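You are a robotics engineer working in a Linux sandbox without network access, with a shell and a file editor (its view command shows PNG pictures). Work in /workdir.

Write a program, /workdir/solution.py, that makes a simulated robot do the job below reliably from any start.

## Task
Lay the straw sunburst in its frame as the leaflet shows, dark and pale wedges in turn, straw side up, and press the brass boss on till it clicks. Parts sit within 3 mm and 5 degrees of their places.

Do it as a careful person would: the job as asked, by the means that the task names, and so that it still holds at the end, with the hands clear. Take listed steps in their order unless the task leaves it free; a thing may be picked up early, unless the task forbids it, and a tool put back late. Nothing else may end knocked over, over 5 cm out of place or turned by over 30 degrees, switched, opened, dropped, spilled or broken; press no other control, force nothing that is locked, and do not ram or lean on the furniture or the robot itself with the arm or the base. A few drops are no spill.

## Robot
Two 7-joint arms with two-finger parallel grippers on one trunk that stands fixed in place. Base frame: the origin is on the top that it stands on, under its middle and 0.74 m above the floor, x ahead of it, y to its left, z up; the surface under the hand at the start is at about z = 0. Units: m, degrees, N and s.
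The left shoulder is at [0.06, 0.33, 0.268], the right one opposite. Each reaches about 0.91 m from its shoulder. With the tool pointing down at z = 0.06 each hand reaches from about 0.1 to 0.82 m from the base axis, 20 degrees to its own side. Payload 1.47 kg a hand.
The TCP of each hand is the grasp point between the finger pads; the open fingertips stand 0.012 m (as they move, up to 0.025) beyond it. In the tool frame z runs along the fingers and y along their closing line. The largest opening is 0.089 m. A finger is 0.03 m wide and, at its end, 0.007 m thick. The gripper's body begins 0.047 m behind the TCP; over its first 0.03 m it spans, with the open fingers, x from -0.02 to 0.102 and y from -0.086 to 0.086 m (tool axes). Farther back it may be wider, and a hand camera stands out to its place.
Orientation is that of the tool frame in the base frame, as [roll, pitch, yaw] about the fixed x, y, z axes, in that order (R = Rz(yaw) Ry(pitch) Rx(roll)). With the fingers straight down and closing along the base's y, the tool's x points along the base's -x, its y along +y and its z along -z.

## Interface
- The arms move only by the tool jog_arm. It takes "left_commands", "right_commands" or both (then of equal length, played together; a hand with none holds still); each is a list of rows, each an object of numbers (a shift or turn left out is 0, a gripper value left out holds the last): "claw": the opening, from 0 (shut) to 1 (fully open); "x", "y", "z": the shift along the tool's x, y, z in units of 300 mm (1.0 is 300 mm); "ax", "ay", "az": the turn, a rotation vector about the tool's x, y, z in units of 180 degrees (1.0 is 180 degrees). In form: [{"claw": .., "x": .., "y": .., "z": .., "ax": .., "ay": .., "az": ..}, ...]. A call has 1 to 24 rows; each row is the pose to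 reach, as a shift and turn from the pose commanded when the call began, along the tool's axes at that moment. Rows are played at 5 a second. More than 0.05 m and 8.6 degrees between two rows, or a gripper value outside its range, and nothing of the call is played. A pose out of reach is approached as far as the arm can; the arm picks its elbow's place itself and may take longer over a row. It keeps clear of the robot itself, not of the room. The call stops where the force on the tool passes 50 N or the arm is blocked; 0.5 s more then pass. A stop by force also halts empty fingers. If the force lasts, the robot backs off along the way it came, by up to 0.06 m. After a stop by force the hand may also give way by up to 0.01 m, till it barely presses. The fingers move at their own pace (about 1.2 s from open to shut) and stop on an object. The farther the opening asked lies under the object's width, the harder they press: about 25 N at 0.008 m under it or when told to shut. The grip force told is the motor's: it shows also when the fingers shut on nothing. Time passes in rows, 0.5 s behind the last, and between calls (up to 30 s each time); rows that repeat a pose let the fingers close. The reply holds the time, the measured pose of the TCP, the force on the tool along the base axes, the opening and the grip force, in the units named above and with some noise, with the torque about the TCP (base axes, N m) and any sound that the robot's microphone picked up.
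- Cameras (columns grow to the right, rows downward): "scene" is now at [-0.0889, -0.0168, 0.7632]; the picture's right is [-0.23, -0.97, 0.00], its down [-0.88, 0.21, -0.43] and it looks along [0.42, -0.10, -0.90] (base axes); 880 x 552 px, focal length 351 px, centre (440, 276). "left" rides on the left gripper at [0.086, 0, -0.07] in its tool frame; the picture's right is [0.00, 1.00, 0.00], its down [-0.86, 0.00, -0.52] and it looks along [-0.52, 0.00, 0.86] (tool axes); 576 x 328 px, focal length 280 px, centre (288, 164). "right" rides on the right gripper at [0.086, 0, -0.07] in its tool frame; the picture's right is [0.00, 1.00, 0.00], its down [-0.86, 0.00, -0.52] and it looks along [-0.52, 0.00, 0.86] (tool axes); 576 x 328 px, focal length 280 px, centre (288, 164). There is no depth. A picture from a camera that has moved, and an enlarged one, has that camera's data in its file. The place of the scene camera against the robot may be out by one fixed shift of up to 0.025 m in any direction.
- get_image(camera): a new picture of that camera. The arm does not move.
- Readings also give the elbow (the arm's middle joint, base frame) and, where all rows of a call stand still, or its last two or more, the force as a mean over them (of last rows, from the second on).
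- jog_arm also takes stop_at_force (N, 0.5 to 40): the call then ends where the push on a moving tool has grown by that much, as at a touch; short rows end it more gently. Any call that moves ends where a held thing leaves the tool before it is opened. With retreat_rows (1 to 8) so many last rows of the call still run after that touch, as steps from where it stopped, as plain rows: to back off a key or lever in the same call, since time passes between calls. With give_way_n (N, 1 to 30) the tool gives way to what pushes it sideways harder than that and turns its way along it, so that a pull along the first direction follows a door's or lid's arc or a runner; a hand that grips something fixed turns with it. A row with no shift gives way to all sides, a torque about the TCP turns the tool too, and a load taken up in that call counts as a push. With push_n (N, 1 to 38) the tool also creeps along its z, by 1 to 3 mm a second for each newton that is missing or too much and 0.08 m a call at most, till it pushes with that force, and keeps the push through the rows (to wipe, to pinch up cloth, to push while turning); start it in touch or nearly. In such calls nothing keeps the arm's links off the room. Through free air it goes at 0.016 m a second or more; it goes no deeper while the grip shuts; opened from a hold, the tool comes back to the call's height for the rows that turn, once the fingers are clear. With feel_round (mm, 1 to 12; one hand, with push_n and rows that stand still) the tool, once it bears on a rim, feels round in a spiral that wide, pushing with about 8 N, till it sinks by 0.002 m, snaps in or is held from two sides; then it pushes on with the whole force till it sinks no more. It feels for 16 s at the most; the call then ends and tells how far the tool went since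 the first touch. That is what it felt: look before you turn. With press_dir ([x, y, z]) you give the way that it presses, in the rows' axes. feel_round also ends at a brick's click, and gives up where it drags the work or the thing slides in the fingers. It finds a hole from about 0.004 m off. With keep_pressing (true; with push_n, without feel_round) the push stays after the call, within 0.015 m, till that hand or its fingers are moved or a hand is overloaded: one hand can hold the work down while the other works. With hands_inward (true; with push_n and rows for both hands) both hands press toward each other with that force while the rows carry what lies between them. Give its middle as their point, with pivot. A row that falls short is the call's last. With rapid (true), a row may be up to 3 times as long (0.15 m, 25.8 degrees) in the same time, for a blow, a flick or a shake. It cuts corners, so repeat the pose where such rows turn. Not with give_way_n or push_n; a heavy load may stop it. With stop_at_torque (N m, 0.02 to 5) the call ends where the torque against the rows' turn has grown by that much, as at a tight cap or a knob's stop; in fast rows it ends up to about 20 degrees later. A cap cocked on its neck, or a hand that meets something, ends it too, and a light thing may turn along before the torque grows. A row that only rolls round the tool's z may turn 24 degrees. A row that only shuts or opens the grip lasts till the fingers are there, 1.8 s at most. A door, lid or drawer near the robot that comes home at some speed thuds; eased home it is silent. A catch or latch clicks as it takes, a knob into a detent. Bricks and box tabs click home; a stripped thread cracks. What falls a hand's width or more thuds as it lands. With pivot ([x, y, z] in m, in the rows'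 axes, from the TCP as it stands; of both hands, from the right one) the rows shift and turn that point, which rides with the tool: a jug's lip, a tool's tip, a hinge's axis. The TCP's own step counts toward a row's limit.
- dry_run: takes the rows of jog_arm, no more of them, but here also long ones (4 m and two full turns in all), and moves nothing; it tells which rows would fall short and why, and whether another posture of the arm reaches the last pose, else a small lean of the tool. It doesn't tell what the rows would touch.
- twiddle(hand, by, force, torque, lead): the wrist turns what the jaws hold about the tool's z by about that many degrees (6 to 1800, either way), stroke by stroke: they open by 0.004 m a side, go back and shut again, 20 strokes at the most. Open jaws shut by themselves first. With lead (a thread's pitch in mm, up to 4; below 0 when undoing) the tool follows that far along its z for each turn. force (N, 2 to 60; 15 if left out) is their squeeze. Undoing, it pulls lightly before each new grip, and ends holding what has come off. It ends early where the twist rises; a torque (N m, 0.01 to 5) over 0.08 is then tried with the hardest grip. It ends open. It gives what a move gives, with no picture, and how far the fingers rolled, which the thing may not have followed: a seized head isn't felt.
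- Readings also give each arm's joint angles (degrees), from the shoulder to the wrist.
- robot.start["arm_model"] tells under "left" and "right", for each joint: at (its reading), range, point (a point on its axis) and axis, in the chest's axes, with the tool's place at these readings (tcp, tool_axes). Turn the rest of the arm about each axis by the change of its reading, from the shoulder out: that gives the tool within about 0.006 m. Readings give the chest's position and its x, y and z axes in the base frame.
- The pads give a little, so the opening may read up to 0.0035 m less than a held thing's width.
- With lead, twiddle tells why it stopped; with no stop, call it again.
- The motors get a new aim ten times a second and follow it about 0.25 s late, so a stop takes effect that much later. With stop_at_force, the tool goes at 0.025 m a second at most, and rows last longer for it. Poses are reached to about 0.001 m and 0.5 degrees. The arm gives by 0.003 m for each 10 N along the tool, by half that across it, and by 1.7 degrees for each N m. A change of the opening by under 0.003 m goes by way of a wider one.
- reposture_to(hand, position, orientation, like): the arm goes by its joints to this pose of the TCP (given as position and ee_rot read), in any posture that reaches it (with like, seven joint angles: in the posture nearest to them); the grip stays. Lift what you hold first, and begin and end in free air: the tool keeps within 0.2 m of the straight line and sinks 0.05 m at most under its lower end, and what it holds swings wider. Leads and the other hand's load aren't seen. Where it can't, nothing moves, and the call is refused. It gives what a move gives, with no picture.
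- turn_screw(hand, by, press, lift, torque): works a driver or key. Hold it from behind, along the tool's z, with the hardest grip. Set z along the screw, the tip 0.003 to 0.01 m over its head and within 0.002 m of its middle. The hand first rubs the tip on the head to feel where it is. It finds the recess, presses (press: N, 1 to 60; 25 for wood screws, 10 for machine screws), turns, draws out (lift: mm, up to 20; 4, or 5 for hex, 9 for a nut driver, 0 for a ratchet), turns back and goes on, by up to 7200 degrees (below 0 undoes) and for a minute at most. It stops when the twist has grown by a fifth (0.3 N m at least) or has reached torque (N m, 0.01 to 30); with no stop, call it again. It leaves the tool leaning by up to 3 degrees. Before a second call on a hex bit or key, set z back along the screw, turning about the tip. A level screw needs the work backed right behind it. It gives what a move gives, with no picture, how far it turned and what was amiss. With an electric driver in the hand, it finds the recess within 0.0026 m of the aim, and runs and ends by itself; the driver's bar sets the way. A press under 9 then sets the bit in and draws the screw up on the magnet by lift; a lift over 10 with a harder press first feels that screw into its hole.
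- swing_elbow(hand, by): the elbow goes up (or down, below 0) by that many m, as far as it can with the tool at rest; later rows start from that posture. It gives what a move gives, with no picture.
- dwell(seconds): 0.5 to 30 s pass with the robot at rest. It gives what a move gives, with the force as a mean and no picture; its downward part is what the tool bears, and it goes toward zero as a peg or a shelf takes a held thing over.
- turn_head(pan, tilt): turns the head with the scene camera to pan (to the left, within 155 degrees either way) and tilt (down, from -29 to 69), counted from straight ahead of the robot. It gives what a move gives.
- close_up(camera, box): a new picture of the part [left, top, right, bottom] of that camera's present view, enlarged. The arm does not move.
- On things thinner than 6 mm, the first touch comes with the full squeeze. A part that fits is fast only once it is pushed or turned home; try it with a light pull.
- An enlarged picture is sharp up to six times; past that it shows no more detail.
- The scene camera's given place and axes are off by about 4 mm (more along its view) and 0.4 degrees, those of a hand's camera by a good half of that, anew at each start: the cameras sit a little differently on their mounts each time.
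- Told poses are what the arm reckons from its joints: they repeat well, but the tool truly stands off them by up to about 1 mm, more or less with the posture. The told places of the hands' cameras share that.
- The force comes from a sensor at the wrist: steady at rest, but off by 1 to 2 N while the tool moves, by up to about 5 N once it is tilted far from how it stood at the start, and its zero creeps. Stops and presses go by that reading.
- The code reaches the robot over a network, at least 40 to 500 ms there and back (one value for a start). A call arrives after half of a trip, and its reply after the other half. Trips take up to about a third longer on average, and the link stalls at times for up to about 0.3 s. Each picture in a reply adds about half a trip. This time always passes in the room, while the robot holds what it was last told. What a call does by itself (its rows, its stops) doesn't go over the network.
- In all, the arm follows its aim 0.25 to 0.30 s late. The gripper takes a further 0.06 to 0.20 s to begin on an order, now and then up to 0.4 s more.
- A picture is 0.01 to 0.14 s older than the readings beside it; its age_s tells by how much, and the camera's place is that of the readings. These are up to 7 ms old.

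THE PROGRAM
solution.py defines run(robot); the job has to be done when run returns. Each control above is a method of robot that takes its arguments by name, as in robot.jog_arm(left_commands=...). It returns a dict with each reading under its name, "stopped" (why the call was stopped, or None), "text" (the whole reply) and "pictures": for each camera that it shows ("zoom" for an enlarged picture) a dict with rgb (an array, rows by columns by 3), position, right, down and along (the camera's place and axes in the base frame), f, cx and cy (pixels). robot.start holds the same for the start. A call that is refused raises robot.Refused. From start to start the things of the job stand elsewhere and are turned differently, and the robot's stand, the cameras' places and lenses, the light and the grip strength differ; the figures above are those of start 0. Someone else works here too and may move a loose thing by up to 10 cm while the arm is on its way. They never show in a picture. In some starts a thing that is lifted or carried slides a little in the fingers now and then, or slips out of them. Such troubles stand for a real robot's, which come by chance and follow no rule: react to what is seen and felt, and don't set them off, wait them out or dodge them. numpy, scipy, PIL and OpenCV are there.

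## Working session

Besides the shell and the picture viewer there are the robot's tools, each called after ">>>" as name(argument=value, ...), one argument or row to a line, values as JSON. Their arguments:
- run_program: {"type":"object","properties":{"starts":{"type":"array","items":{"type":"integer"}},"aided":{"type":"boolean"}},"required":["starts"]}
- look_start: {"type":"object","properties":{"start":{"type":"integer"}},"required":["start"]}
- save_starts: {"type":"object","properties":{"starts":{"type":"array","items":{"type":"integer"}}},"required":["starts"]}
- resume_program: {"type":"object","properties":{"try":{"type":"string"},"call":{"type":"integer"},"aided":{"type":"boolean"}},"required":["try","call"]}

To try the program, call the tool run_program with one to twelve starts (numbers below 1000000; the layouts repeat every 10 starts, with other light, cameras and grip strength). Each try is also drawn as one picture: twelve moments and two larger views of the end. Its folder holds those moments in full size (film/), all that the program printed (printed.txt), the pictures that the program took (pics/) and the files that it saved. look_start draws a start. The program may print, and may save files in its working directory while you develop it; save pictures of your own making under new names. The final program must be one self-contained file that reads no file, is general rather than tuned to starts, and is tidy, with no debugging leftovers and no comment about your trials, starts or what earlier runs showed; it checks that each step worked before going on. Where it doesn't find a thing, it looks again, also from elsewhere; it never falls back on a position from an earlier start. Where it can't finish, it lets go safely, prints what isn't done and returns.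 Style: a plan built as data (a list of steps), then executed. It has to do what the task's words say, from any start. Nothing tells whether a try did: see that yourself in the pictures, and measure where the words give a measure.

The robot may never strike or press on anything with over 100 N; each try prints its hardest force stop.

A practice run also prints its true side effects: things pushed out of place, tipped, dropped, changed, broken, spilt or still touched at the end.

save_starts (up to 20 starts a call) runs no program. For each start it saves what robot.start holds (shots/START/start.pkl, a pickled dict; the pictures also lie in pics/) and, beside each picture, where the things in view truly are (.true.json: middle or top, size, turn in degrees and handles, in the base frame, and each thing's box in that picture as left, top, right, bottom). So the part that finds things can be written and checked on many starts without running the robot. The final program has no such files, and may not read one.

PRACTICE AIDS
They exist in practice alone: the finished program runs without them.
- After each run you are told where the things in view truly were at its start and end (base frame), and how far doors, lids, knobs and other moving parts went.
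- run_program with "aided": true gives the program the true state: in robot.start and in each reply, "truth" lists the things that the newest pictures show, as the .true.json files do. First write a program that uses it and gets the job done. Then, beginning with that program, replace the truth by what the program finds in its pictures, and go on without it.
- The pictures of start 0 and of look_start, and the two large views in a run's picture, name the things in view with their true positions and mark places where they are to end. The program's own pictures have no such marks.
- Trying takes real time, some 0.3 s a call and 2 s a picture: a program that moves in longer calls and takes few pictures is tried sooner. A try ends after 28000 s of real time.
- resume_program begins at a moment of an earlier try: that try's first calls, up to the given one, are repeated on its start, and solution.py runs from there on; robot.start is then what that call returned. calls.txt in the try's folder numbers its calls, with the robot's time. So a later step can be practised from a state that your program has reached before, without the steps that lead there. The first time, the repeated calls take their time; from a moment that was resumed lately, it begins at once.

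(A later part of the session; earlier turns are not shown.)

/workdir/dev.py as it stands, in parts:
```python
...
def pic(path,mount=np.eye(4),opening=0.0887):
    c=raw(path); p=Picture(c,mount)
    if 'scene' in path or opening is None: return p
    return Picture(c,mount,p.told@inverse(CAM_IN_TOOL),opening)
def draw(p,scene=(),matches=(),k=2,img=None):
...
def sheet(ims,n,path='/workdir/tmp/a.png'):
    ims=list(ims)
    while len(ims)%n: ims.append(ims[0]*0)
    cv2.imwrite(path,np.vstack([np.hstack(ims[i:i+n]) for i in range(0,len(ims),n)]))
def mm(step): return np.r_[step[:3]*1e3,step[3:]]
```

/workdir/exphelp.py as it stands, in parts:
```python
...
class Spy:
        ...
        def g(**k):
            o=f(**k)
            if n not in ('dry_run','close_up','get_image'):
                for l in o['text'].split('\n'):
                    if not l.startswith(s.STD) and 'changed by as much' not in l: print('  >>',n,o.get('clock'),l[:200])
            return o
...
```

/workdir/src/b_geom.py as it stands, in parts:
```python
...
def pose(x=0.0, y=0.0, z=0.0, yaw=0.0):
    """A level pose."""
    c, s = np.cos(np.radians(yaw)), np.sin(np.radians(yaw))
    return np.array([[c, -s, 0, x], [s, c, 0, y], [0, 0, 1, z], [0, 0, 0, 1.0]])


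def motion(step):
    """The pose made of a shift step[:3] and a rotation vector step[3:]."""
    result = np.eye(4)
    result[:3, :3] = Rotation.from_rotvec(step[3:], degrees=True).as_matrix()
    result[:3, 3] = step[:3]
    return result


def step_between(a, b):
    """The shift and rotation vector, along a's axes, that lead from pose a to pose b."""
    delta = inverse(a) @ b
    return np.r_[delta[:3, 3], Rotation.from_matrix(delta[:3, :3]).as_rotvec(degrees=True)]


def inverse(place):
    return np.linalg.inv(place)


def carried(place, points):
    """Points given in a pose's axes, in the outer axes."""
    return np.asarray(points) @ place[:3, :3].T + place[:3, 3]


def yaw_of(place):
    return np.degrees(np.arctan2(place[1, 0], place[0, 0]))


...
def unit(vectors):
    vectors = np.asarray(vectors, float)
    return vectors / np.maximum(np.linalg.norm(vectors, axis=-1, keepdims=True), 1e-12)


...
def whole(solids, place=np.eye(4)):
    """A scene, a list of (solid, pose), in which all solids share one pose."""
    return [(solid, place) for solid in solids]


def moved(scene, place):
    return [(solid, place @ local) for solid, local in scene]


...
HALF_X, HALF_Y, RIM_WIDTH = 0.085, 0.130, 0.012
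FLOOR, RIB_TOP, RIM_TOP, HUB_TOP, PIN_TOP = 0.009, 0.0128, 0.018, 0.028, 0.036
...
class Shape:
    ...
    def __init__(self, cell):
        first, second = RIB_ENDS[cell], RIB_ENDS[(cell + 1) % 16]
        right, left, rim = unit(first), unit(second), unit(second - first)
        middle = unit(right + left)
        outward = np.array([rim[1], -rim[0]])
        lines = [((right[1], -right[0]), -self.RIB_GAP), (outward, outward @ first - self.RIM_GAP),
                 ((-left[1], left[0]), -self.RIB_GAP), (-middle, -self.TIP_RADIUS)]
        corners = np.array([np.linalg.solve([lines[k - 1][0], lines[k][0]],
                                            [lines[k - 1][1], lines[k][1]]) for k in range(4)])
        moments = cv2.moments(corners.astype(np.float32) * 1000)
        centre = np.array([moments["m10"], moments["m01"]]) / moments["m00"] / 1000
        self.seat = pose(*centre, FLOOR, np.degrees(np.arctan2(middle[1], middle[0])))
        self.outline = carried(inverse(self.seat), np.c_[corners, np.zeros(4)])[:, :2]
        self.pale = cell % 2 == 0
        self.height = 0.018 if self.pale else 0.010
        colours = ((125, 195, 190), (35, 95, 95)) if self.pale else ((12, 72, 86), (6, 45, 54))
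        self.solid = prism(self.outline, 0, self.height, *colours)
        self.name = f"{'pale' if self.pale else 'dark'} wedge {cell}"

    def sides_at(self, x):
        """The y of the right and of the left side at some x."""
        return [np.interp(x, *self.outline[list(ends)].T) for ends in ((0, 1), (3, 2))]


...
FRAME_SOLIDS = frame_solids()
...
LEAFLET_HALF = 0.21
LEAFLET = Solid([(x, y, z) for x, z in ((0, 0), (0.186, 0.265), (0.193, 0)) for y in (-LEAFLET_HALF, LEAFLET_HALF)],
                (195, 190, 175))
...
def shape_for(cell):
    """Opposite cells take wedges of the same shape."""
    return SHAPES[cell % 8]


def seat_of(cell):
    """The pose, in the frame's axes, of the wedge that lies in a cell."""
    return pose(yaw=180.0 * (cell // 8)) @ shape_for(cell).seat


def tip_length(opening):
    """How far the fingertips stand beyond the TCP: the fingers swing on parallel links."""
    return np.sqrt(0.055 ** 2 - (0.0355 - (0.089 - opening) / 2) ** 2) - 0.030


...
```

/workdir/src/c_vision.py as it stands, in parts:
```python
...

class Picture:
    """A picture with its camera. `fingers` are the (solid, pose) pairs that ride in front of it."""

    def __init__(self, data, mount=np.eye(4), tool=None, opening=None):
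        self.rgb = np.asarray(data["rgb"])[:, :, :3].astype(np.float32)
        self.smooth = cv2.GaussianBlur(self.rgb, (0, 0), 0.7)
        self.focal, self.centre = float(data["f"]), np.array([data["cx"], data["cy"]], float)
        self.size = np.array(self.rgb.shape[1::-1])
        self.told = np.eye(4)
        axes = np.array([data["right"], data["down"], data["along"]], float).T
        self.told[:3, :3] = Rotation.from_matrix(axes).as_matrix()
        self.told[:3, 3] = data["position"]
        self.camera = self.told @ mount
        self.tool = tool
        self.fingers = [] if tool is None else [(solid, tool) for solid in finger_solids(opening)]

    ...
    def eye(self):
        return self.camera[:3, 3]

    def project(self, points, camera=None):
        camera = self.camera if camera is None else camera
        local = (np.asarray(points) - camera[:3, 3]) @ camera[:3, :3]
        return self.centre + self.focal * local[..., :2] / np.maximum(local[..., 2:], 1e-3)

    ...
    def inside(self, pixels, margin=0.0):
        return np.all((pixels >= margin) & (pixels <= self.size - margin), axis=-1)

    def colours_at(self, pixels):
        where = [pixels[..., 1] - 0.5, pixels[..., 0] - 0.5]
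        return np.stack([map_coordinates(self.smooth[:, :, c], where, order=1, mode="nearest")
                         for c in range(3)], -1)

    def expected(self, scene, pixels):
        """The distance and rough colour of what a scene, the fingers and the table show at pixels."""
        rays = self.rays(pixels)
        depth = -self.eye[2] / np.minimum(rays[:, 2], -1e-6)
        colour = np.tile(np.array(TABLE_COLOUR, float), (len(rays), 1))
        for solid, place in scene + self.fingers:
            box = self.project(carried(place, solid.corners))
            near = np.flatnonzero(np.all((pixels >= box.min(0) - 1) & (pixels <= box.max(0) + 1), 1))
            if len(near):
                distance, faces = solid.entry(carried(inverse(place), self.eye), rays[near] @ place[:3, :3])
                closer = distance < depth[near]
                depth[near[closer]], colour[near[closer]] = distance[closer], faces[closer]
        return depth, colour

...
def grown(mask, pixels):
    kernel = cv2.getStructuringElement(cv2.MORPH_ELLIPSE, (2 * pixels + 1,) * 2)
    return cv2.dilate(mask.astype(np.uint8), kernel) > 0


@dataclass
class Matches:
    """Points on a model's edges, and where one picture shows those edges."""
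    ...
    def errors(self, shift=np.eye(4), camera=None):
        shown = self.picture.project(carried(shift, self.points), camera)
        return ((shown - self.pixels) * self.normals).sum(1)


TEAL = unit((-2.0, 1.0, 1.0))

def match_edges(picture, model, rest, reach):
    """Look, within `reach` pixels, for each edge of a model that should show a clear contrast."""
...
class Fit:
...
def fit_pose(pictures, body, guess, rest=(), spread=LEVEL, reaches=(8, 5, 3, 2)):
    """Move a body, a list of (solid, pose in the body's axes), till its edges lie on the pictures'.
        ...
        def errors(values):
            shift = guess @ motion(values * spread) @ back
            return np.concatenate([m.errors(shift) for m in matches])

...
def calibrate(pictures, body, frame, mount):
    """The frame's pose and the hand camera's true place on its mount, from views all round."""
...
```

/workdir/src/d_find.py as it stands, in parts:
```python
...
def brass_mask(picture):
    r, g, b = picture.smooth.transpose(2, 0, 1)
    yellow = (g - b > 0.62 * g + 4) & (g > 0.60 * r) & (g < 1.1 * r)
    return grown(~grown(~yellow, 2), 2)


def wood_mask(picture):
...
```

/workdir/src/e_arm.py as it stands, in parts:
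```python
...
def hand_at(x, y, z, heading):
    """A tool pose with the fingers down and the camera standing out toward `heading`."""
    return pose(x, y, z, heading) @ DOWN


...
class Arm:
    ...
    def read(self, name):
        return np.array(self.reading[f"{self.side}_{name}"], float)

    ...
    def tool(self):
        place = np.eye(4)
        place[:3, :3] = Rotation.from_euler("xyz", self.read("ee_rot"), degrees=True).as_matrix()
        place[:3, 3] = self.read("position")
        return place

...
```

View /workdir/tmp/a.png

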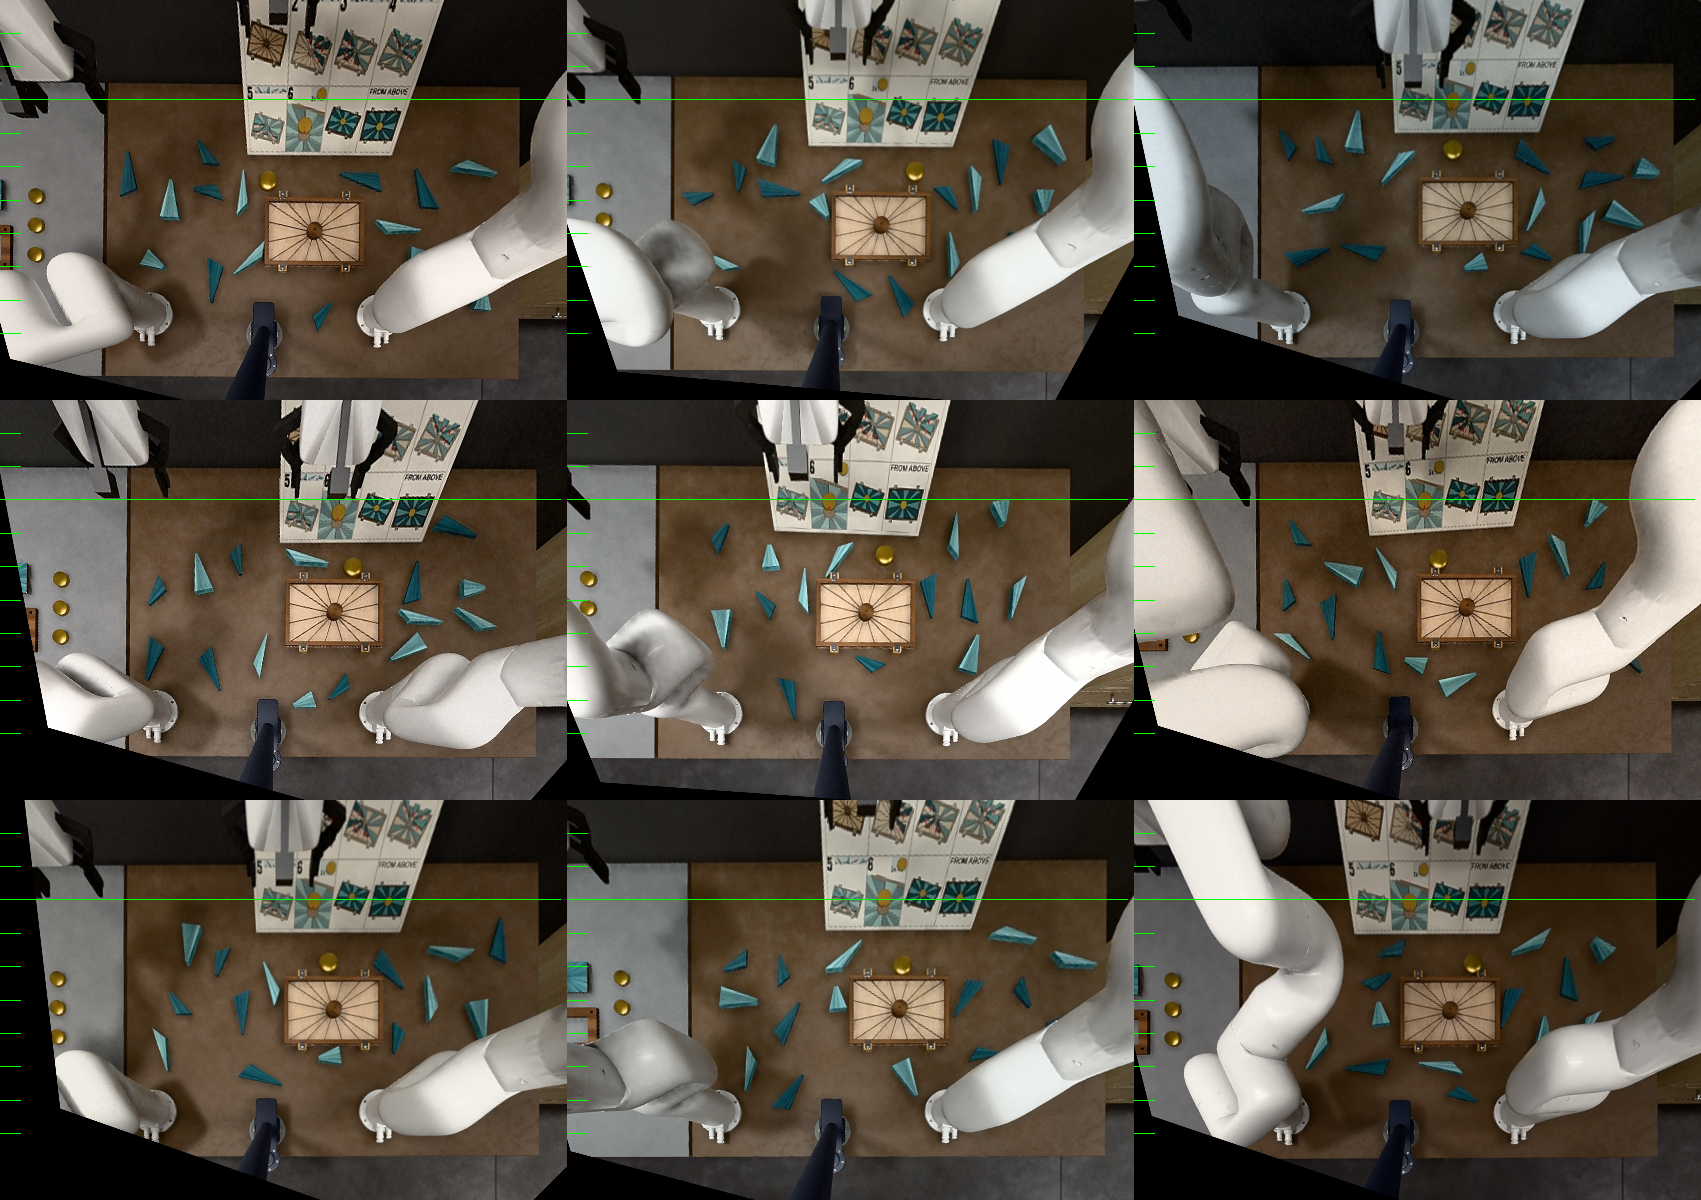

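```bash
cd /workdir; cat > t4.py <<'E'
exec(open('dev.py').read())
M=motion(np.array([-.0001,.00117,-.00047,.1,-.04,-.13])); F=pose(.30062,-.14043,0,-.08)
fs=sorted(glob.glob('runs/006_start0/pics/*right.png'))[5:]
def per_edge(p,sh,T,rest=[]):
    m=match_edges(p,[(sh.solid,T)],rest,2.5); loc=carried(inverse(T),m.points); c=p.project(carried(T,[0,0,sh.height/2]))
    out=-m.errors()*np.sign(((m.pixels-c)*m.normals).sum(1)); res=[]
    for k,name in enumerate(('R','base','L','tip')):
        a,b=sh.outline[k],sh.outline[(k+1)%4]; d=np.abs(np.cross(unit(b-a),loc[:,:2]-a))
        for z,zn in ((0,'b'),(sh.height,'t')):
            s=(d<1e-5)&(np.abs(loc[:,2]-z)<1e-5)
            if s.sum(): res.append(f'{name}{zn}:{np.median(out[s]):+.2f}({s.sum()})')
    return ' '.join(res)
ims=[]
for k,(cell,c,op) in enumerate(((7,.004,.0304),(5,0,.0317),(6,0,.0203),(12,0,.036),(8,0,.0331))):
    sh=shape_for(cell); y0,y1=sh.sides_at(c); depth=.0055 if not sh.pale else .007
    G=hand_at(c-.015,(y0+y1)/2,sh.height-depth+tip_length(y1-y0),0)
    print('---',sh.name)
    p1=pic(fs[8*k+1],M,op); T=p1.tool@inverse(G); T=pose(*T[:2,3],0,yaw_of(T))
    for gamma in (1,2.2):
      for p in (pic(fs[8*k],M),pic(fs[8*k+1],M,op)):
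        p.smooth=cv2.GaussianBlur(((p.rgb/128)**gamma*128).astype(np.float32),(0,0),.7)
        f=fit_pose([p],whole([sh.solid]),T); g=fit_pose([p],whole([sh.solid]),T,spread=(.01,.01,.01,1e-3,1e-3,5))
        print(gamma,mm(step_between(T,f.place))[[0,1,5]],mm(step_between(T,g.place))[[0,2]],per_edge(p,sh,f.place))
    if k<2: 
        for j in (1,6):
            p=pic(fs[8*k+j],M,op); ims.append(draw(p,[],[],k=1.5))
sheet(ims,2)
E
python t4.py 2>&1 | grep -v Deprec
```

```text
  a,b=sh.outline[k],sh.outline[(k+1)%4]; d=np.abs(np.cross(unit(b-a),loc[:,:2]-a))
--- dark wedge 7
1 [-0.92 -0.91 -0.04] [-1.06 -0.99] Rt:-0.26(28) baseb:-0.13(17) Lt:-0.28(19) tipt:-1.44(3)
1 [-0.95 -0.28  0.65] [-0.97 -1.06] Rt:-1.02(26) baseb:-0.12(25) Lt:-0.24(16) tipt:-1.93(3)
2.2 [-4.42 -0.25 -0.1 ] [-0.55  0.22] Rt:+0.00(26) baseb:-0.01(17) Lt:-2.10(3)
2.2 [-0.47 -0.22  0.27] [-0.52 -0.12] Rt:-0.04(26) baseb:-0.10(6) Lt:+0.00(15) tipt:-0.94(3)
--- dark wedge 5
1 [-0.64 -1.39  0.13] [-0.65 -0.03] Rt:+0.00(32) baseb:-0.00(21) Lt:-0.03(41) tipt:-1.10(2)
1 [ 0.07 -0.19  0.51] [ 0.05 -0.09] Rt:-0.09(29) baseb:-0.06(31) Lt:-0.02(41) tipt:-0.65(2)
2.2 [-2.3  -1.76  0.03] [-0.21 -0.07] Rt:-1.05(32) baseb:-0.14(21) Lt:-0.19(40)
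2.2 [ 0.26 -0.23  0.51] [ 0.24 -0.08] Rt:+0.04(20) baseb:-0.02(31) Lt:-0.06(26) tipt:-0.27(2)
--- pale wedge 6
1 [ 0.48 -0.31  0.18] [1.12 3.4 ] Rt:+0.25(41) baseb:-0.00(18) baset:+0.28(19) Lt:+1.29(26) tipt:+0.26(1)
1 [ 0.4  -0.2   0.12] [0.53 1.15] Rt:+0.27(39) baseb:-0.29(25) baset:+0.55(28) Lt:+0.60(21) tipt:-0.44(1)
2.2 [ 0.14 -0.    0.19] [0.2 0.2] Rt:-0.00(41) baseb:-0.12(18) baset:+0.12(19) Lt:+0.12(26) tipt:-0.28(1)
2.2 [ 0.17 -0.08  0.23] [ 0.15 -0.08] Rt:+0.01(38) baseb:-0.37(25) baset:+0.47(28) Lt:+0.18(16) tipt:-0.53(1)
--- pale wedge 4
1 [-0.23  0.1  -0.15] [0.19 1.38] Rt:+0.27(35) baseb:-0.26(21) baset:+0.65(23) Lt:+0.68(35) tipt:-0.49(3)
1 [-0.19 -0.07 -0.21] [-0.03  0.43] Rt:+0.39(32) baseb:-0.23(29) baset:+0.79(33) Lt:+0.19(32) tipt:-0.80(3)
2.2 [-0.01  0.29 -0.3 ] [-0.17 -0.4 ] Rt:-0.09(35) baseb:-0.85(21) baset:+0.18(23) Lt:-0.07(35) tipt:-0.47(3)
2.2 [-0.18 -0.03 -0.24] [-0.3  -0.26] Rt:-0.12(30) baseb:-0.47(29) baset:+0.68(33) Lt:-0.13(24) tipt:-0.37(3)
--- pale wedge 0
1 [ 0.37 -0.26 -0.59] [1.35 1.86] Rt:+0.50(21) baseb:-0.27(18) baset:+0.59(20) Lt:+0.50(21) tipt:-0.34(4)
1 [ 0.74 -0.1  -0.12] [0.87 0.23] Rt:+0.05(19) baseb:-1.01(24) baset:+0.20(28) Lt:+0.26(19) tipt:+0.01(5)
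2.2 [ 0.58 -0.31 -0.22] [0.63 0.09] Rt:+0.10(21) baseb:-0.89(18) baset:+0.17(20) Lt:+0.10(21) tipt:-0.41(4)
2.2 [ 0.75 -0.2  -0.02] [ 0.71 -0.08] Rt:+0.10(10) baseb:-0.97(24) baset:+0.12(28) Lt:-0.01(13) tipt:-0.44(4)
```

View /workdir/tmp/a.png

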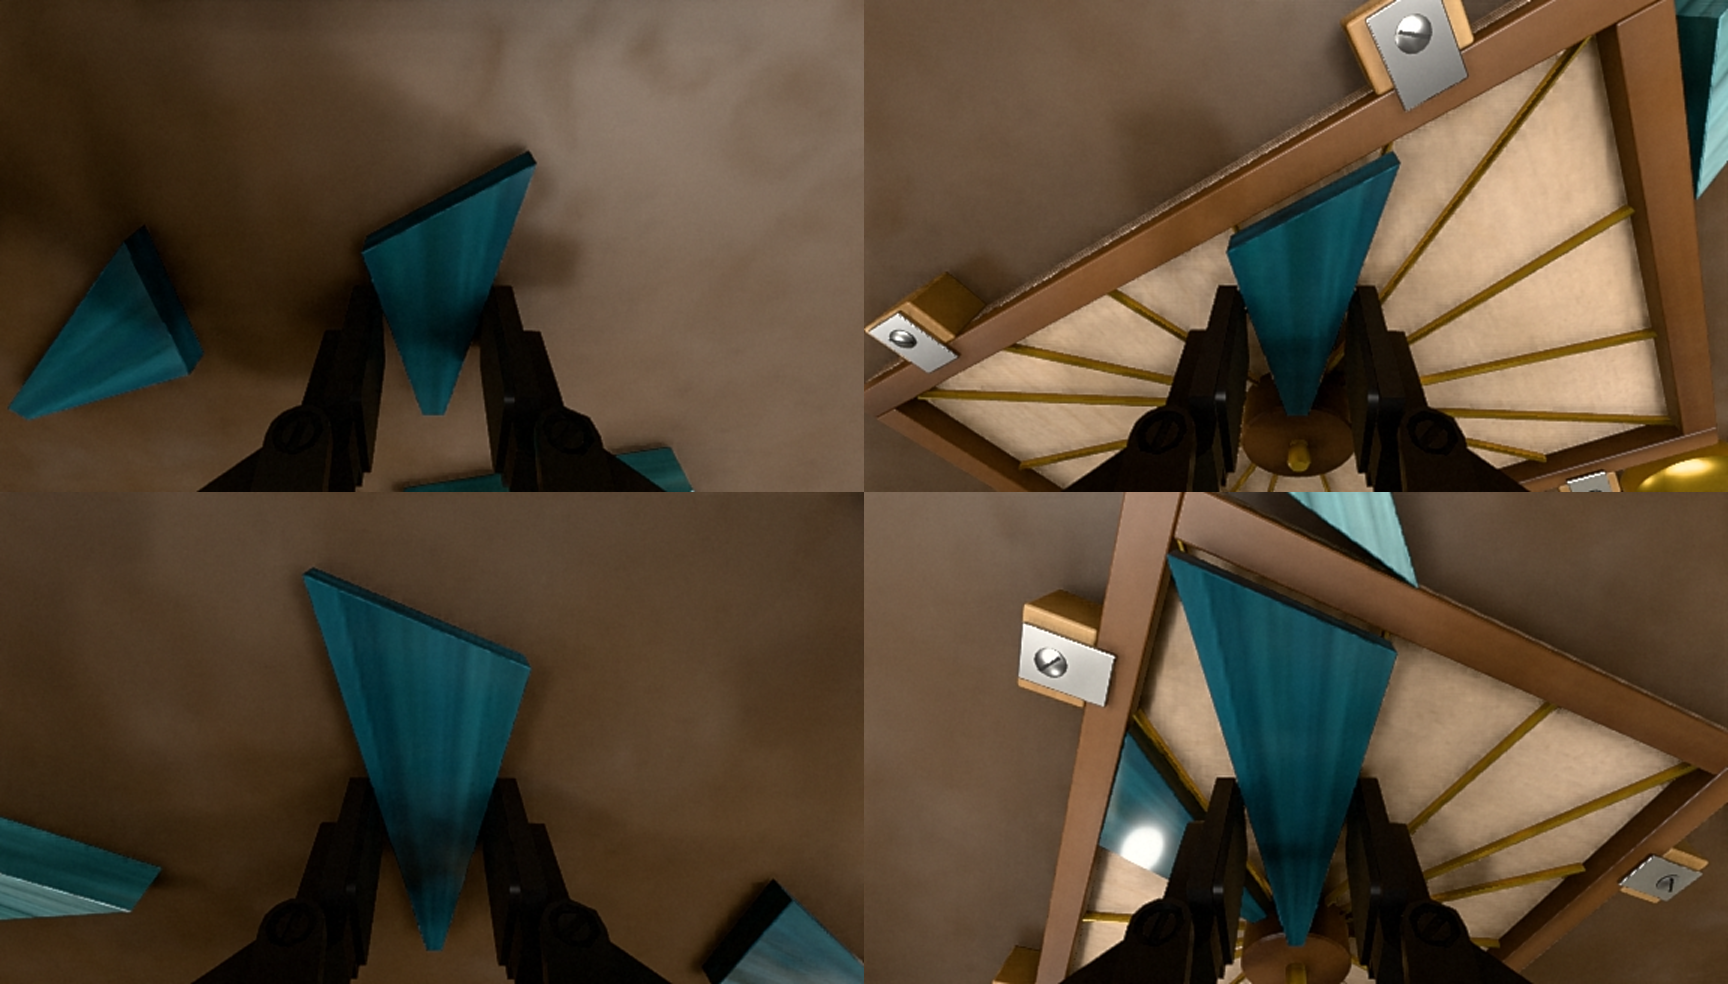

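```bash
cd /workdir; python - <<'E'
s=open('src/c_vision.py').read()
s=s.replace('''        self.smooth = cv2.GaussianBlur(self.rgb, (0, 0), 0.7)
''','''        self.smooth = cv2.GaussianBlur(self.rgb, (0, 0), 0.7)
        self.light = cv2.GaussianBlur(linear(self.rgb), (0, 0), 0.7)
''')
s=s.replace('''class Picture:''','''def linear(colours):
    return (colours / 255) ** 2.2


def sampled(image, pixels):
    where = [pixels[..., 1] - 0.5, pixels[..., 0] - 0.5]
    return np.stack([map_coordinates(image[:, :, c], where, order=1, mode="nearest") for c in range(3)], -1)


class Picture:''')
a=s.index("    def colours_at"); b=s.index("    def expected")
s=s[:a]+s[b:]
a=s.index("TEAL = unit"); b=s.index("@dataclass\nclass Fit")
s=s[:a]+'''# These weights give more than zero for the straw and less for wood and brass: one set for colours
# as they are stored, one for linear light.
TEAL, TEAL_LIGHT = unit((-2.0, 1.0, 1.0)), unit((-0.55, 0.3, 0.7))


def edge_points(picture, model):
    """Points along a model's edges that fall in a picture, and the edges' normals there."""
    points, normals = [np.zeros((0, 3))], [np.zeros((0, 2))]
    for solid, place in model:
        edges = carried(place, solid.edges)
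        for (a, b), (pa, pb) in zip(edges, picture.project(edges)):
            length = np.linalg.norm(pb - pa)
            if 3.0 < length < 5000.0:
                count = int(np.ceil(length / 5.0))
                points.append(a + np.outer((np.arange(count) + 0.5) / count, b - a))
                normals.append(np.tile([pb[1] - pa[1], pa[0] - pb[0]] / length, (count, 1)))
    points, normals = np.vstack(points), np.vstack(normals)
    keep = picture.inside(picture.project(points), 4.0)
    return points[keep], normals[keep]


def match_edges(picture, model, rest, reach):
    """Look, within `reach` pixels, for each edge of a model that should show a clear contrast."""
    points, normals = edge_points(picture, model)
    pixels = picture.project(points)
    beside = np.vstack([pixels + normals * offset for offset in (-0.3, 0.3, -1.6, 1.6)])
    depth, colour = picture.expected(model + rest, beside)
    depth, colour = depth.reshape(4, -1), colour.reshape(4, -1, 3)
    visible = np.abs(depth[:2] - np.linalg.norm(points - picture.eye, axis=1)).min(0) < 0.0015
    # Where straw meets anything else, the tint tells the two apart whatever the shading.
    straw = colour @ TEAL > 0
    by_tint = (straw[0] != straw[1]) & (straw[:2] == straw[2:]).all(0)
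    by_colour = ((np.linalg.norm(colour[3] - colour[2], axis=1) > 70)
                 & (np.linalg.norm(colour[:2] - colour[2:], axis=2).max(0) < 65))
    keep = visible & np.isfinite(colour).all((0, 2)) & (by_tint | by_colour)
    points, normals, pixels, by_tint = points[keep], normals[keep], pixels[keep], by_tint[keep, None]
    before, behind = colour[2:, keep]

    steps = np.arange(-reach - 1.5, reach + 1.51, 0.5)
    line = pixels[:, None] + normals[:, None] * steps[:, None]
    along = normals[:, None, ::-1] * (1.5, -1.5)

    def slopes(image, contrast, tint):
        profile = sum(sampled(image, line + along * k) for k in (-1, 0, 1)) / 3
        slope = profile[:, 2:] - profile[:, :-2]
        contrast = np.where(by_tint, np.outer(contrast @ tint, tint), contrast)
        return slope, np.einsum("ijk,ik->ij", slope, unit(contrast)), np.linalg.norm(contrast, axis=1)

    slope, rise, contrast = slopes(picture.smooth, behind - before, TEAL)
    rise *= np.clip(rise / np.maximum(np.linalg.norm(slope, axis=2), 1e-6) + by_tint, 0, 1)
    peak = (rise[:, 2:-2] >= rise[:, 1:-3]) & (rise[:, 2:-2] > rise[:, 3:-1])
    merit = peak * rise[:, 2:-2] * (1 - 0.6 * (steps[3:-3] / reach) ** 2)
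    found = merit.max(1, initial=0) > 0.045 * contrast

    # The lens blurs light, so only in linear light does the steepest slope lie on the edge itself.
    _, rise, _ = slopes(picture.light, linear(behind) - linear(before), TEAL_LIGHT)
    rows, near = np.arange(len(points)), merit.argmax(1)[:, None] + (1, 2, 3)
    best = near[rows, rise[rows[:, None], near].argmax(1)]
    low, top, high = (rise[rows, best + k] for k in (-1, 0, 1))
    offset = steps[best + 1] + np.clip(0.25 * (low - high) / np.minimum(low - 2 * top + high, -1e-9), -0.5, 0.5)
    return Matches(picture, points[found], normals[found], (pixels + normals * offset[:, None])[found], len(points))


'''+s[b:]
open('src/c_vision.py','w').write(s)
E
cat > t4.py <<'E'
exec(open('dev.py').read())
F=pose(.30062,-.14043,0,-.08)
fs=sorted(glob.glob('runs/006_start0/pics/*right.png'))
fit,M=calibrate([pic(f) for f in fs[1:5]],whole(FRAME_SOLIDS),pose(.302,-.14),np.eye(4)); print(mm(step_between(F,fit.place)),mm(step_between(np.eye(4),M)),fit.support,fit.count); F=fit.place
fs=fs[5:]
body=whole(FRAME_SOLIDS); ims=[]
for k,(cell,c,op) in enumerate(((7,.004,.0304),(5,0,.0317),(6,0,.0203),(12,0,.036))):
    sh=shape_for(cell); y0,y1=sh.sides_at(c); depth=.0055 if not sh.pale else .007
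    G=hand_at(c-.015,(y0+y1)/2,sh.height-depth+tip_length(y1-y0),0)
    print('---',sh.name)
    for j in (1,2,4,5,6):
        p=pic(fs[8*k+j],M,op); rest=moved(body,F) if j>3 else []
        fl=[fit_pose([p],whole([sh.solid]),p.tool@inverse(G)@pose(x=dx),rest,spread=(.004,.001,.002,.2,1.5,3)) for dx in (-.004,0,.004)]
        f=max(fl,key=lambda f:f.support)
        print(j,mm(step_between(p.tool@inverse(G),f.place)),[round(f.support,2) for f in fl],f.count,end='  ')
        if j>3:
            g=fit_pose([p],body,F,[(sh.solid,f.place)],spread=(.002,.002,.001,.05,.05,.5),reaches=(4,3,2)); print(mm(step_between(F,g.place)),round(g.support,2),g.count,end='')
        print()
    ims.append(draw(p,[],[match_edges(p,[(sh.solid,f.place)],rest,2),match_edges(p,moved(body,g.place),[(sh.solid,f.place)],2)],k=1.5))
    p=pic(fs[8*k+7],M)
    g=fit_pose([p],body,F,[(sh.solid,F@seat_of(cell))],spread=(.002,.002,.001,.05,.05,.5),reaches=(4,3,2))
    for sp in ((.003,.003,.003,5,5,3),(.003,.003,1e-6,1e-3,1e-3,3)):
        w=fit_pose([p],whole([sh.solid]),g.place@seat_of(cell),moved(body,g.place),spread=sp)
        print('seated',mm(step_between(g.place@seat_of(cell),w.place)),round(w.support,2),w.count)
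    ims.append(draw(p,[],[match_edges(p,[(sh.solid,w.place)],moved(body,g.place),2)],k=1.5))
    body.append((sh.solid,seat_of(cell)))
sheet(ims[2:4]+ims[6:8],2)
E
python t4.py
```

```text
[ 0.03 -0.02 -0.   -0.    0.    0.  ] [-0.11  1.21 -0.52  0.1  -0.04 -0.13] 0.8692127160230425 4074
--- dark wedge 7
1 [-0.51 -0.16 -0.09  0.   -0.01  0.36] [0.89, 0.94, 0.92] 74  
2 [-0.41 -0.1   0.07  0.02 -0.68  0.49] [0.96, 0.95, 0.97] 77  
4 [-0.67 -0.1  -0.39 -0.   -0.66  0.43] [0.92, 0.92, 0.93] 66  [-0.49  0.26  0.62 -0.   -0.    0.02] 0.91 497
5 [-0.65 -0.15 -0.61  0.   -0.46  0.36] [0.93, 0.94, 0.73] 74  [-0.47  0.35  0.56  0.   -0.    0.07] 0.93 628
6 [-0.59 -0.08 -0.53  0.   -0.52  0.3 ] [0.9, 0.94, 0.76] 74  [-0.38  0.5   0.64  0.01 -0.01  0.05] 0.9 632
seated [ 0.49 -0.05 -0.1  -0.   -0.59 -0.19] 1.0 54
seated [ 0.62 -0.06  0.    0.   -0.   -0.29] 1.0 55
--- dark wedge 5
1 [ 0.22 -0.13 -0.3  -0.01  0.45  0.42] [0.95, 0.98, 0.98] 111  
2 [ 0.19 -0.17 -0.04 -0.01  0.61  0.43] [0.92, 0.96, 0.97] 110  
4 [ 1.06 -0.12 -1.45 -0.01  0.57 -0.16] [0.61, 0.78, 0.71] 90  [-0.55  0.47  0.05  0.   -0.   -0.06] 0.89 228
5 [ 1.23 -0.14 -1.35 -0.01  0.47 -0.15] [0.65, 0.89, 0.83] 95  [-0.33  0.02 -0.1   0.01 -0.02 -0.02] 0.79 358
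6 [ 1.26 -0.1  -1.43 -0.01  0.35 -0.12] [0.62, 0.9, 0.92] 106  [-0.25  0.19 -0.15  0.01 -0.01 -0.  ] 0.7 330
seated [-0.56  0.06 -0.6   0.65 -0.1  -0.05] 1.0 85
seated [ 0.18 -0.01 -0.   -0.   -0.   -0.02] 1.0 83
--- pale wedge 6
1 [ 0.01 -0.11 -0.64 -0.05  0.96  0.12] [0.98, 0.98, 0.98] 122  
2 [ 0.1  -0.12 -0.53 -0.08  0.98  0.09] [0.99, 0.99, 0.99] 127  
4 [ 0.05 -0.05 -0.4  -0.06  1.01  0.08] [0.91, 0.92, 0.92] 101  [-0.24  0.36  0.41  0.02 -0.   -0.02] 0.89 237
5 [ 0.02 -0.03 -0.29 -0.03  0.94  0.14] [0.58, 0.93, 0.93] 104  [-0.07  0.63  0.47  0.   -0.    0.01] 0.85 347
6 [ 0.01 -0.04 -0.36 -0.05  0.93  0.15] [0.63, 0.96, 0.67] 118  [-0.1   0.45  0.19  0.01 -0.01  0.04] 0.87 337
seated [-0.06  0.33  0.33 -0.9  -0.44  0.34] 1.0 61
seated [-0.26  0.59  0.   -0.   -0.    0.23] 1.0 59
--- pale wedge 4
1 [-0.22 -0.04 -0.09  0.02 -0.12 -0.22] [0.65, 1.0, 0.68] 133  
2 [-0.3   0.    0.04 -0.    0.23 -0.27] [0.99, 0.99, 0.68] 139  
4 [-0.53  0.09 -0.4  -0.02  0.48 -0.14] [0.86, 0.86, 0.57] 120  [-0.3  -0.29  0.05 -0.02 -0.    0.09] 0.84 297
5 [-0.51  0.05 -0.32 -0.01  0.5  -0.11] [0.93, 0.93, 0.59] 126  [-0.18  0.28 -0.15 -0.02 -0.01  0.03] 0.76 422
6 [-0.53  0.04 -0.37 -0.01  0.51 -0.17] [0.43, 0.91, 0.59] 125  [-0.35  0.09  0.02 -0.02 -0.    0.09] 0.72 403
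seated [-0.38 -0.35 -0.55 -1.98  0.24  0.34] 0.98 101
seated [-0.08  0.09 -0.   -0.   -0.    0.19] 0.97 100
```

View /workdir/tmp/a.png

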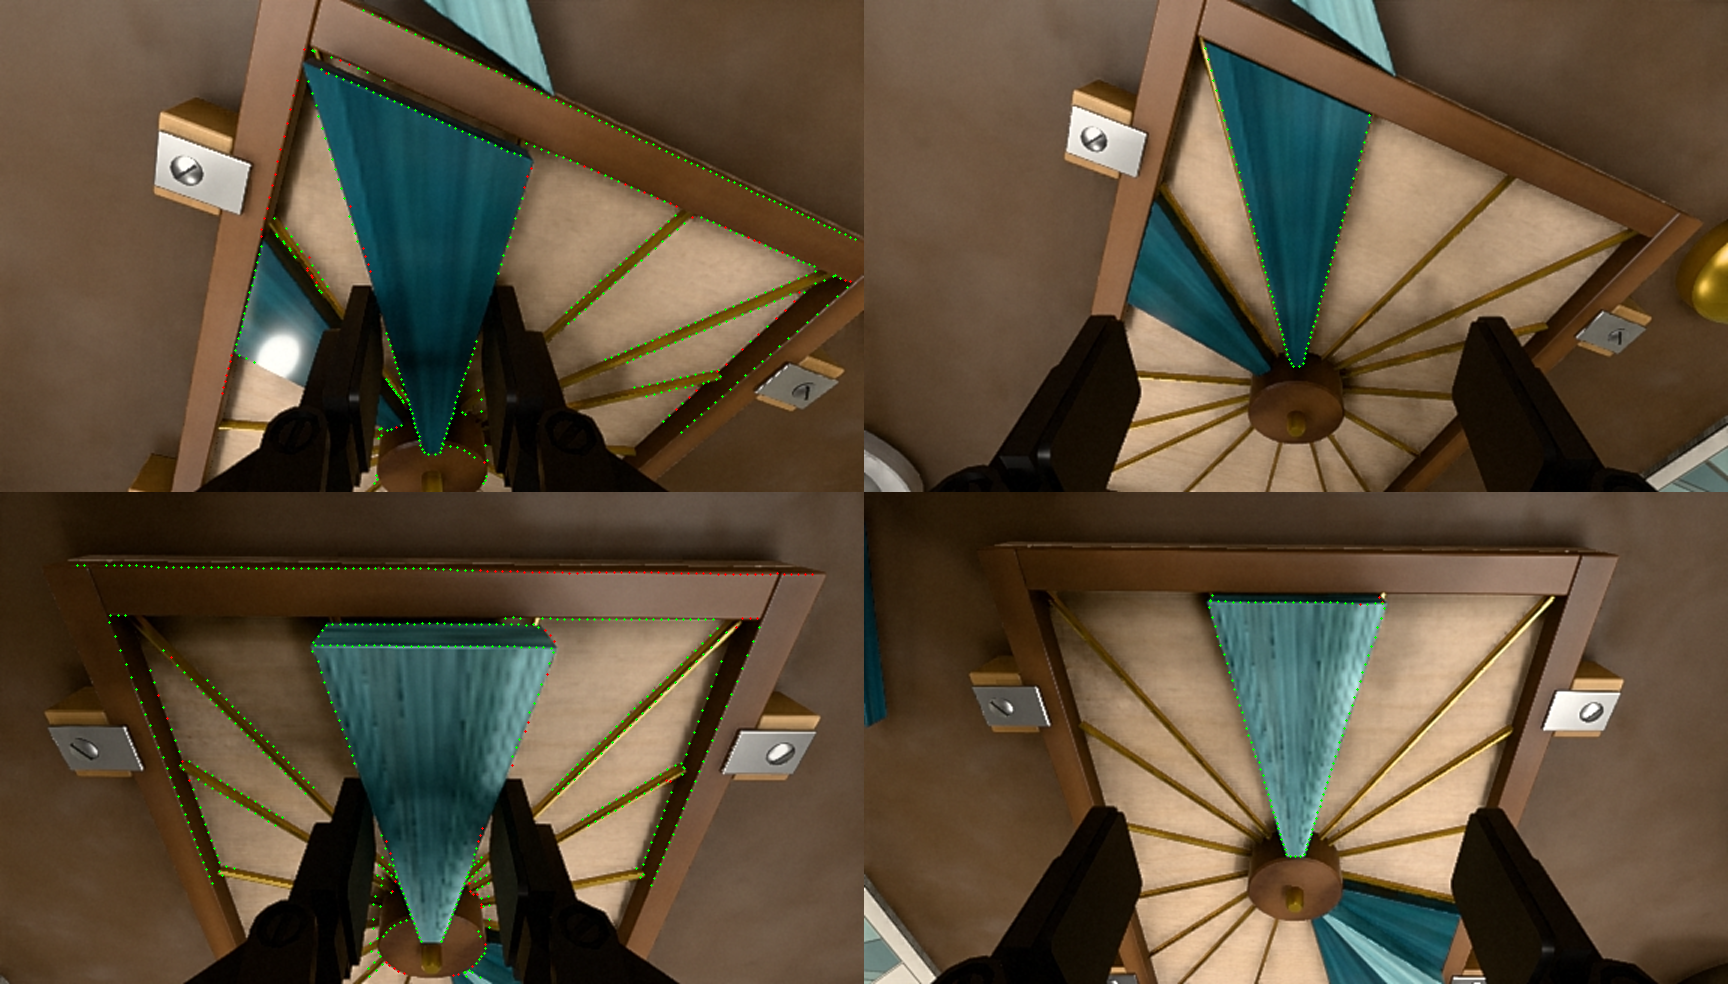

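```bash
cd /workdir; sed -i 's/((12, 72, 86), (6, 45, 54))/((12, 72, 86), (6, 28, 34))/' src/b_geom.py; sed -i 's/straw = colour @ TEAL > 0/straw = colour @ TEAL > 25/' src/c_vision.py; python t4.py | head -16
python - <<'E'
s=open('/workdir/src/d_find.py').read()
s=s.replace('''    yellow = (g - b > 0.62 * g + 4) & (g > 0.60 * r) & (g < 1.1 * r)
    return grown(~grown(~yellow, 2), 2)
''','''    yellow = (g - b > 0.62 * g + 4) & (g > 0.60 * r) & (g < 1.1 * r)
    rib = int(0.0018 * picture.focal / picture.eye[2])
    return grown(~grown(~yellow, rib), rib)
''')
s+='''

MAP_STEP = 0.004
MAP_X, MAP_Y = np.meshgrid(np.arange(0.0, 0.9, MAP_STEP), np.arange(-0.8, 0.8, MAP_STEP), indexing="ij")


def best_places(picture, level, half, pattern, yaws):
    """The poses, best first, at which a level pattern(x, y) of brightness is most like the picture."""
    pixels = picture.project(np.stack([MAP_X, MAP_Y, np.full_like(MAP_X, level)], -1))
    view = np.log(sampled(picture.smooth, pixels).mean(-1) + 20).astype(np.float32)
    u, v = np.meshgrid(*[np.arange(-half, half + 1e-6, MAP_STEP)] * 2, indexing="ij")
    results = []
    for yaw in yaws:
        local = (u + 1j * v) * np.exp(-1j * np.radians(yaw))
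        weights = pattern(local.real, local.imag)
        weights = weights / np.where(weights > 0, (weights > 0).sum(), (weights < 0).sum())
        score = cv2.filter2D(view, -1, weights.astype(np.float32))
        spot = np.unravel_index(score.argmax(), score.shape)
        results.append((score[spot], pose(MAP_X[spot], MAP_Y[spot], 0, yaw)))
    return [place for _, place in sorted(results, key=lambda result: -result[0])]


def find_frame(picture):
    """The empty frame: a light floor between a dark hub and a dark rim. None if it isn't seen."""
    def pattern(x, y):
        beyond = np.maximum(np.abs(x) - HALF_X, np.abs(y) - HALF_Y)
        return 1.0 * ((beyond < 0) & (beyond > -0.016)) - ((beyond > 0) & (beyond < 0.016))

    fits = [fit_pose([picture], whole(FRAME_SOLIDS), guess, reaches=(10, 6, 4, 3, 2))
            for guess in best_places(picture, FLOOR, 0.18, pattern, range(-90, 90, 3))[:3]]
    fit = max(fits, key=lambda fit: fit.count)
    return fit.place if fit.support > 0.55 and fit.count > 40 else None


def find_leaflet(picture):
    """The leaflet, by its white lower margin on the dark table. None if it isn't seen."""
    def pattern(x, y):
        margin = (x > 0) & (x < 0.02) & (np.abs(y) < LEAFLET_HALF)
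        return 2.0 * margin - ((x > -0.02) & (x < 0.02) & (np.abs(y) < LEAFLET_HALF + 0.04))

    fits = [fit_pose([picture], whole([LEAFLET]), guess, reaches=(10, 6, 4, 3, 2))
            for guess in best_places(picture, 0.0, 0.26, pattern, range(-40, 41, 2))[:6]]
    fit = max(fits, key=lambda fit: fit.count)
    return fit.place if fit.support > 0.4 and fit.count > 25 else None
'''
open('/workdir/src/d_find.py','w').write(s)
E
cat > t5.py <<'E'
exec(open('dev.py').read())
ims=[]
for f in [f'shots/{s}/pics/000_scene.png' for s in range(10)]+['runs/011_start1/pics/234_scene.png','runs/010_start1/pics/015_scene.png']:
    p=pic(f); t=time.time(); F=find_frame(p); L=find_leaflet(p); t=time.time()-t
    a=fit_pose([p],whole(FRAME_SOLIDS),F,spread=(.02,.02,.02,.3,.3,1)) if F is not None else None
    b=fit_pose([p],whole([LEAFLET]),L,spread=(.02,.02,1e-6,1e-3,5,3)) if L is not None else None
    print(f[:12],round(t,1),F is not None and (mm(step_between(np.eye(4),F))[[0,1,5]],mm(step_between(F,a.place))[:3],round(a.support,2),a.count),L is not None and (mm(step_between(np.eye(4),L))[[0,1,5]],mm(step_between(L,b.place))[[0,1,4]],round(b.support,2),b.count))
    ims.append(draw(p,([(LEAFLET,L)] if L is not None else [])+(whole(FRAME_SOLIDS[:1],F) if F is not None else []),k=1)[:330,200:700])
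sheet(ims,4)
E
python t5.py
```

```text
[ 0.03 -0.02 -0.   -0.    0.    0.  ] [-0.11  1.21 -0.52  0.1  -0.04 -0.13] 0.8692127160230425 4074
--- dark wedge 7
1 [-0.18 -0.21 -0.12 -0.01  0.22  0.18] [0.96, 0.98, 0.66] 81  
2 [-0.77 -0.23 -0.45 -0.04  1.27 -0.08] [0.81, 0.85, 0.63] 92  
4 [ 5.53 -0.13  3.44  0.01  0.4   0.25] [0.79, 0.77, 0.85] 70  [-0.48  0.26  0.61 -0.   -0.    0.02] 0.91 480
5 [-1.19 -0.42 -1.76 -0.03  0.97 -0.09] [0.88, 0.84, 0.71] 96  [-0.47  0.35  0.56  0.   -0.    0.07] 0.93 628
6 [-0.46 -0.16 -0.69 -0.02  0.17  0.01] [0.9, 0.92, 0.62] 99  [-0.38  0.5   0.64  0.01 -0.01  0.05] 0.9 630
seated [ 0.69  0.08  0.06  1.14 -0.57 -0.24] 0.91 68
seated [ 0.47 -0.07 -0.    0.   -0.   -0.26] 0.92 69
--- dark wedge 5
1 [ 0.19 -0.11 -0.31  0.03  0.69  0.45] [0.99, 0.99, 0.73] 144  
2 [ 0.21 -0.15 -0.03  0.03  0.86  0.46] [0.59, 0.94, 0.71] 137  
4 [ 3.75 -0.03 -0.12  0.    0.92 -0.03] [0.5, 0.52, 0.83] 125  [-0.58  0.48  0.07 -0.   -0.   -0.06] 0.9 234
5 [ 4.   -0.11  0.15  0.01  0.56 -0.07] [0.5, 0.51, 0.82] 121  [-0.34  0.02 -0.1   0.01 -0.02 -0.03] 0.81 374
6 [ 3.89 -0.08 -0.01  0.03  0.69 -0.1 ] [0.5, 0.48, 0.89] 134  [-0.26  0.19 -0.15  0.   -0.01 -0.02] 0.74 350
seated [ 0.45 -0.01  0.24 -0.08 -0.05 -0.  ] 1.0 107
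shots/0/pics 0.9 (array([ 301.06, -135.86,   -0.27]), array([-10.74,  -0.18,  17.78]), 0.95, 97) False
shots/1/pics 0.9 (array([ 318.34, -135.13,   -0.35]), array([-11.49,  -0.01,  17.86]), 0.99, 143) (array([ 562.92, -132.99,   -0.4 ]), array([-0.02, -1.07, -5.71]), 0.8, 84)
shots/2/pics 0.9 (array([ 360.61, -193.58,    0.23]), array([-11.77,   0.96,  17.46]), 0.97, 108) False
shots/3/pics 0.9 (array([ 355.21, -196.91,   -0.18]), array([-4.44,  0.48,  7.51]), 0.98, 127) (array([ 574.29, -259.91,    0.3 ]), array([-0.01,  5.75, -4.83]), 0.68, 67)
shots/4/pics 0.9 False (array([601.19, -45.1 ,  -2.27]), array([ -0.05,   6.99, -10.4 ]), 0.43, 61)
shots/5/pics 1.0 (array([ 370.47, -190.  ,    0.34]), array([-13.26,   1.11,  19.06]), 0.98, 94) False
shots/6/pics 0.9 (array([ 363.98, -193.17,    0.2 ]), array([-11.74,   0.89,  17.04]), 0.97, 141) (array([ 604.94, -192.98,    0.  ]), array([-0.02,  3.98, -4.74]), 0.58, 72)
shots/7/pics 0.9 (array([ 367.21, -188.12,    0.28]), array([-17.14,   1.46,  23.42]), 1.0, 91) (array([ 601.85, -193.03,   -3.17]), array([-0.23, -0.01, -0.06]), 0.44, 52)
shots/8/pics 0.9 (array([ 361.65, -140.48,    0.51]), array([-13.42,  -0.2 ,  19.9 ]), 1.0, 96) (array([600.44, -68.15,   0.39]), array([ -0.23,  -8.75, -20.43]), 0.59, 71)
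shots/9/pics 0.9 (array([ 363.45, -185.89,    0.39]), array([-11.86,   1.06,  17.82]), 0.99, 89) (array([ 588.26, -227.03,   -3.98]), array([-1.22,  0.25,  0.36]), 0.42, 48)
runs/011_sta 0.9 (array([ 317.79, -135.03,   -0.42]), array([-11.07,   0.22,  17.  ]), 0.94, 152) (array([ 562.04, -132.69,   -0.35]), array([-0.04, -1.01, -5.55]), 0.84, 90)
runs/010_sta 0.9 False (array([ 562.05, -132.72,   -0.35]), array([-0.03, -1.01, -5.54]), 0.84, 90)
```

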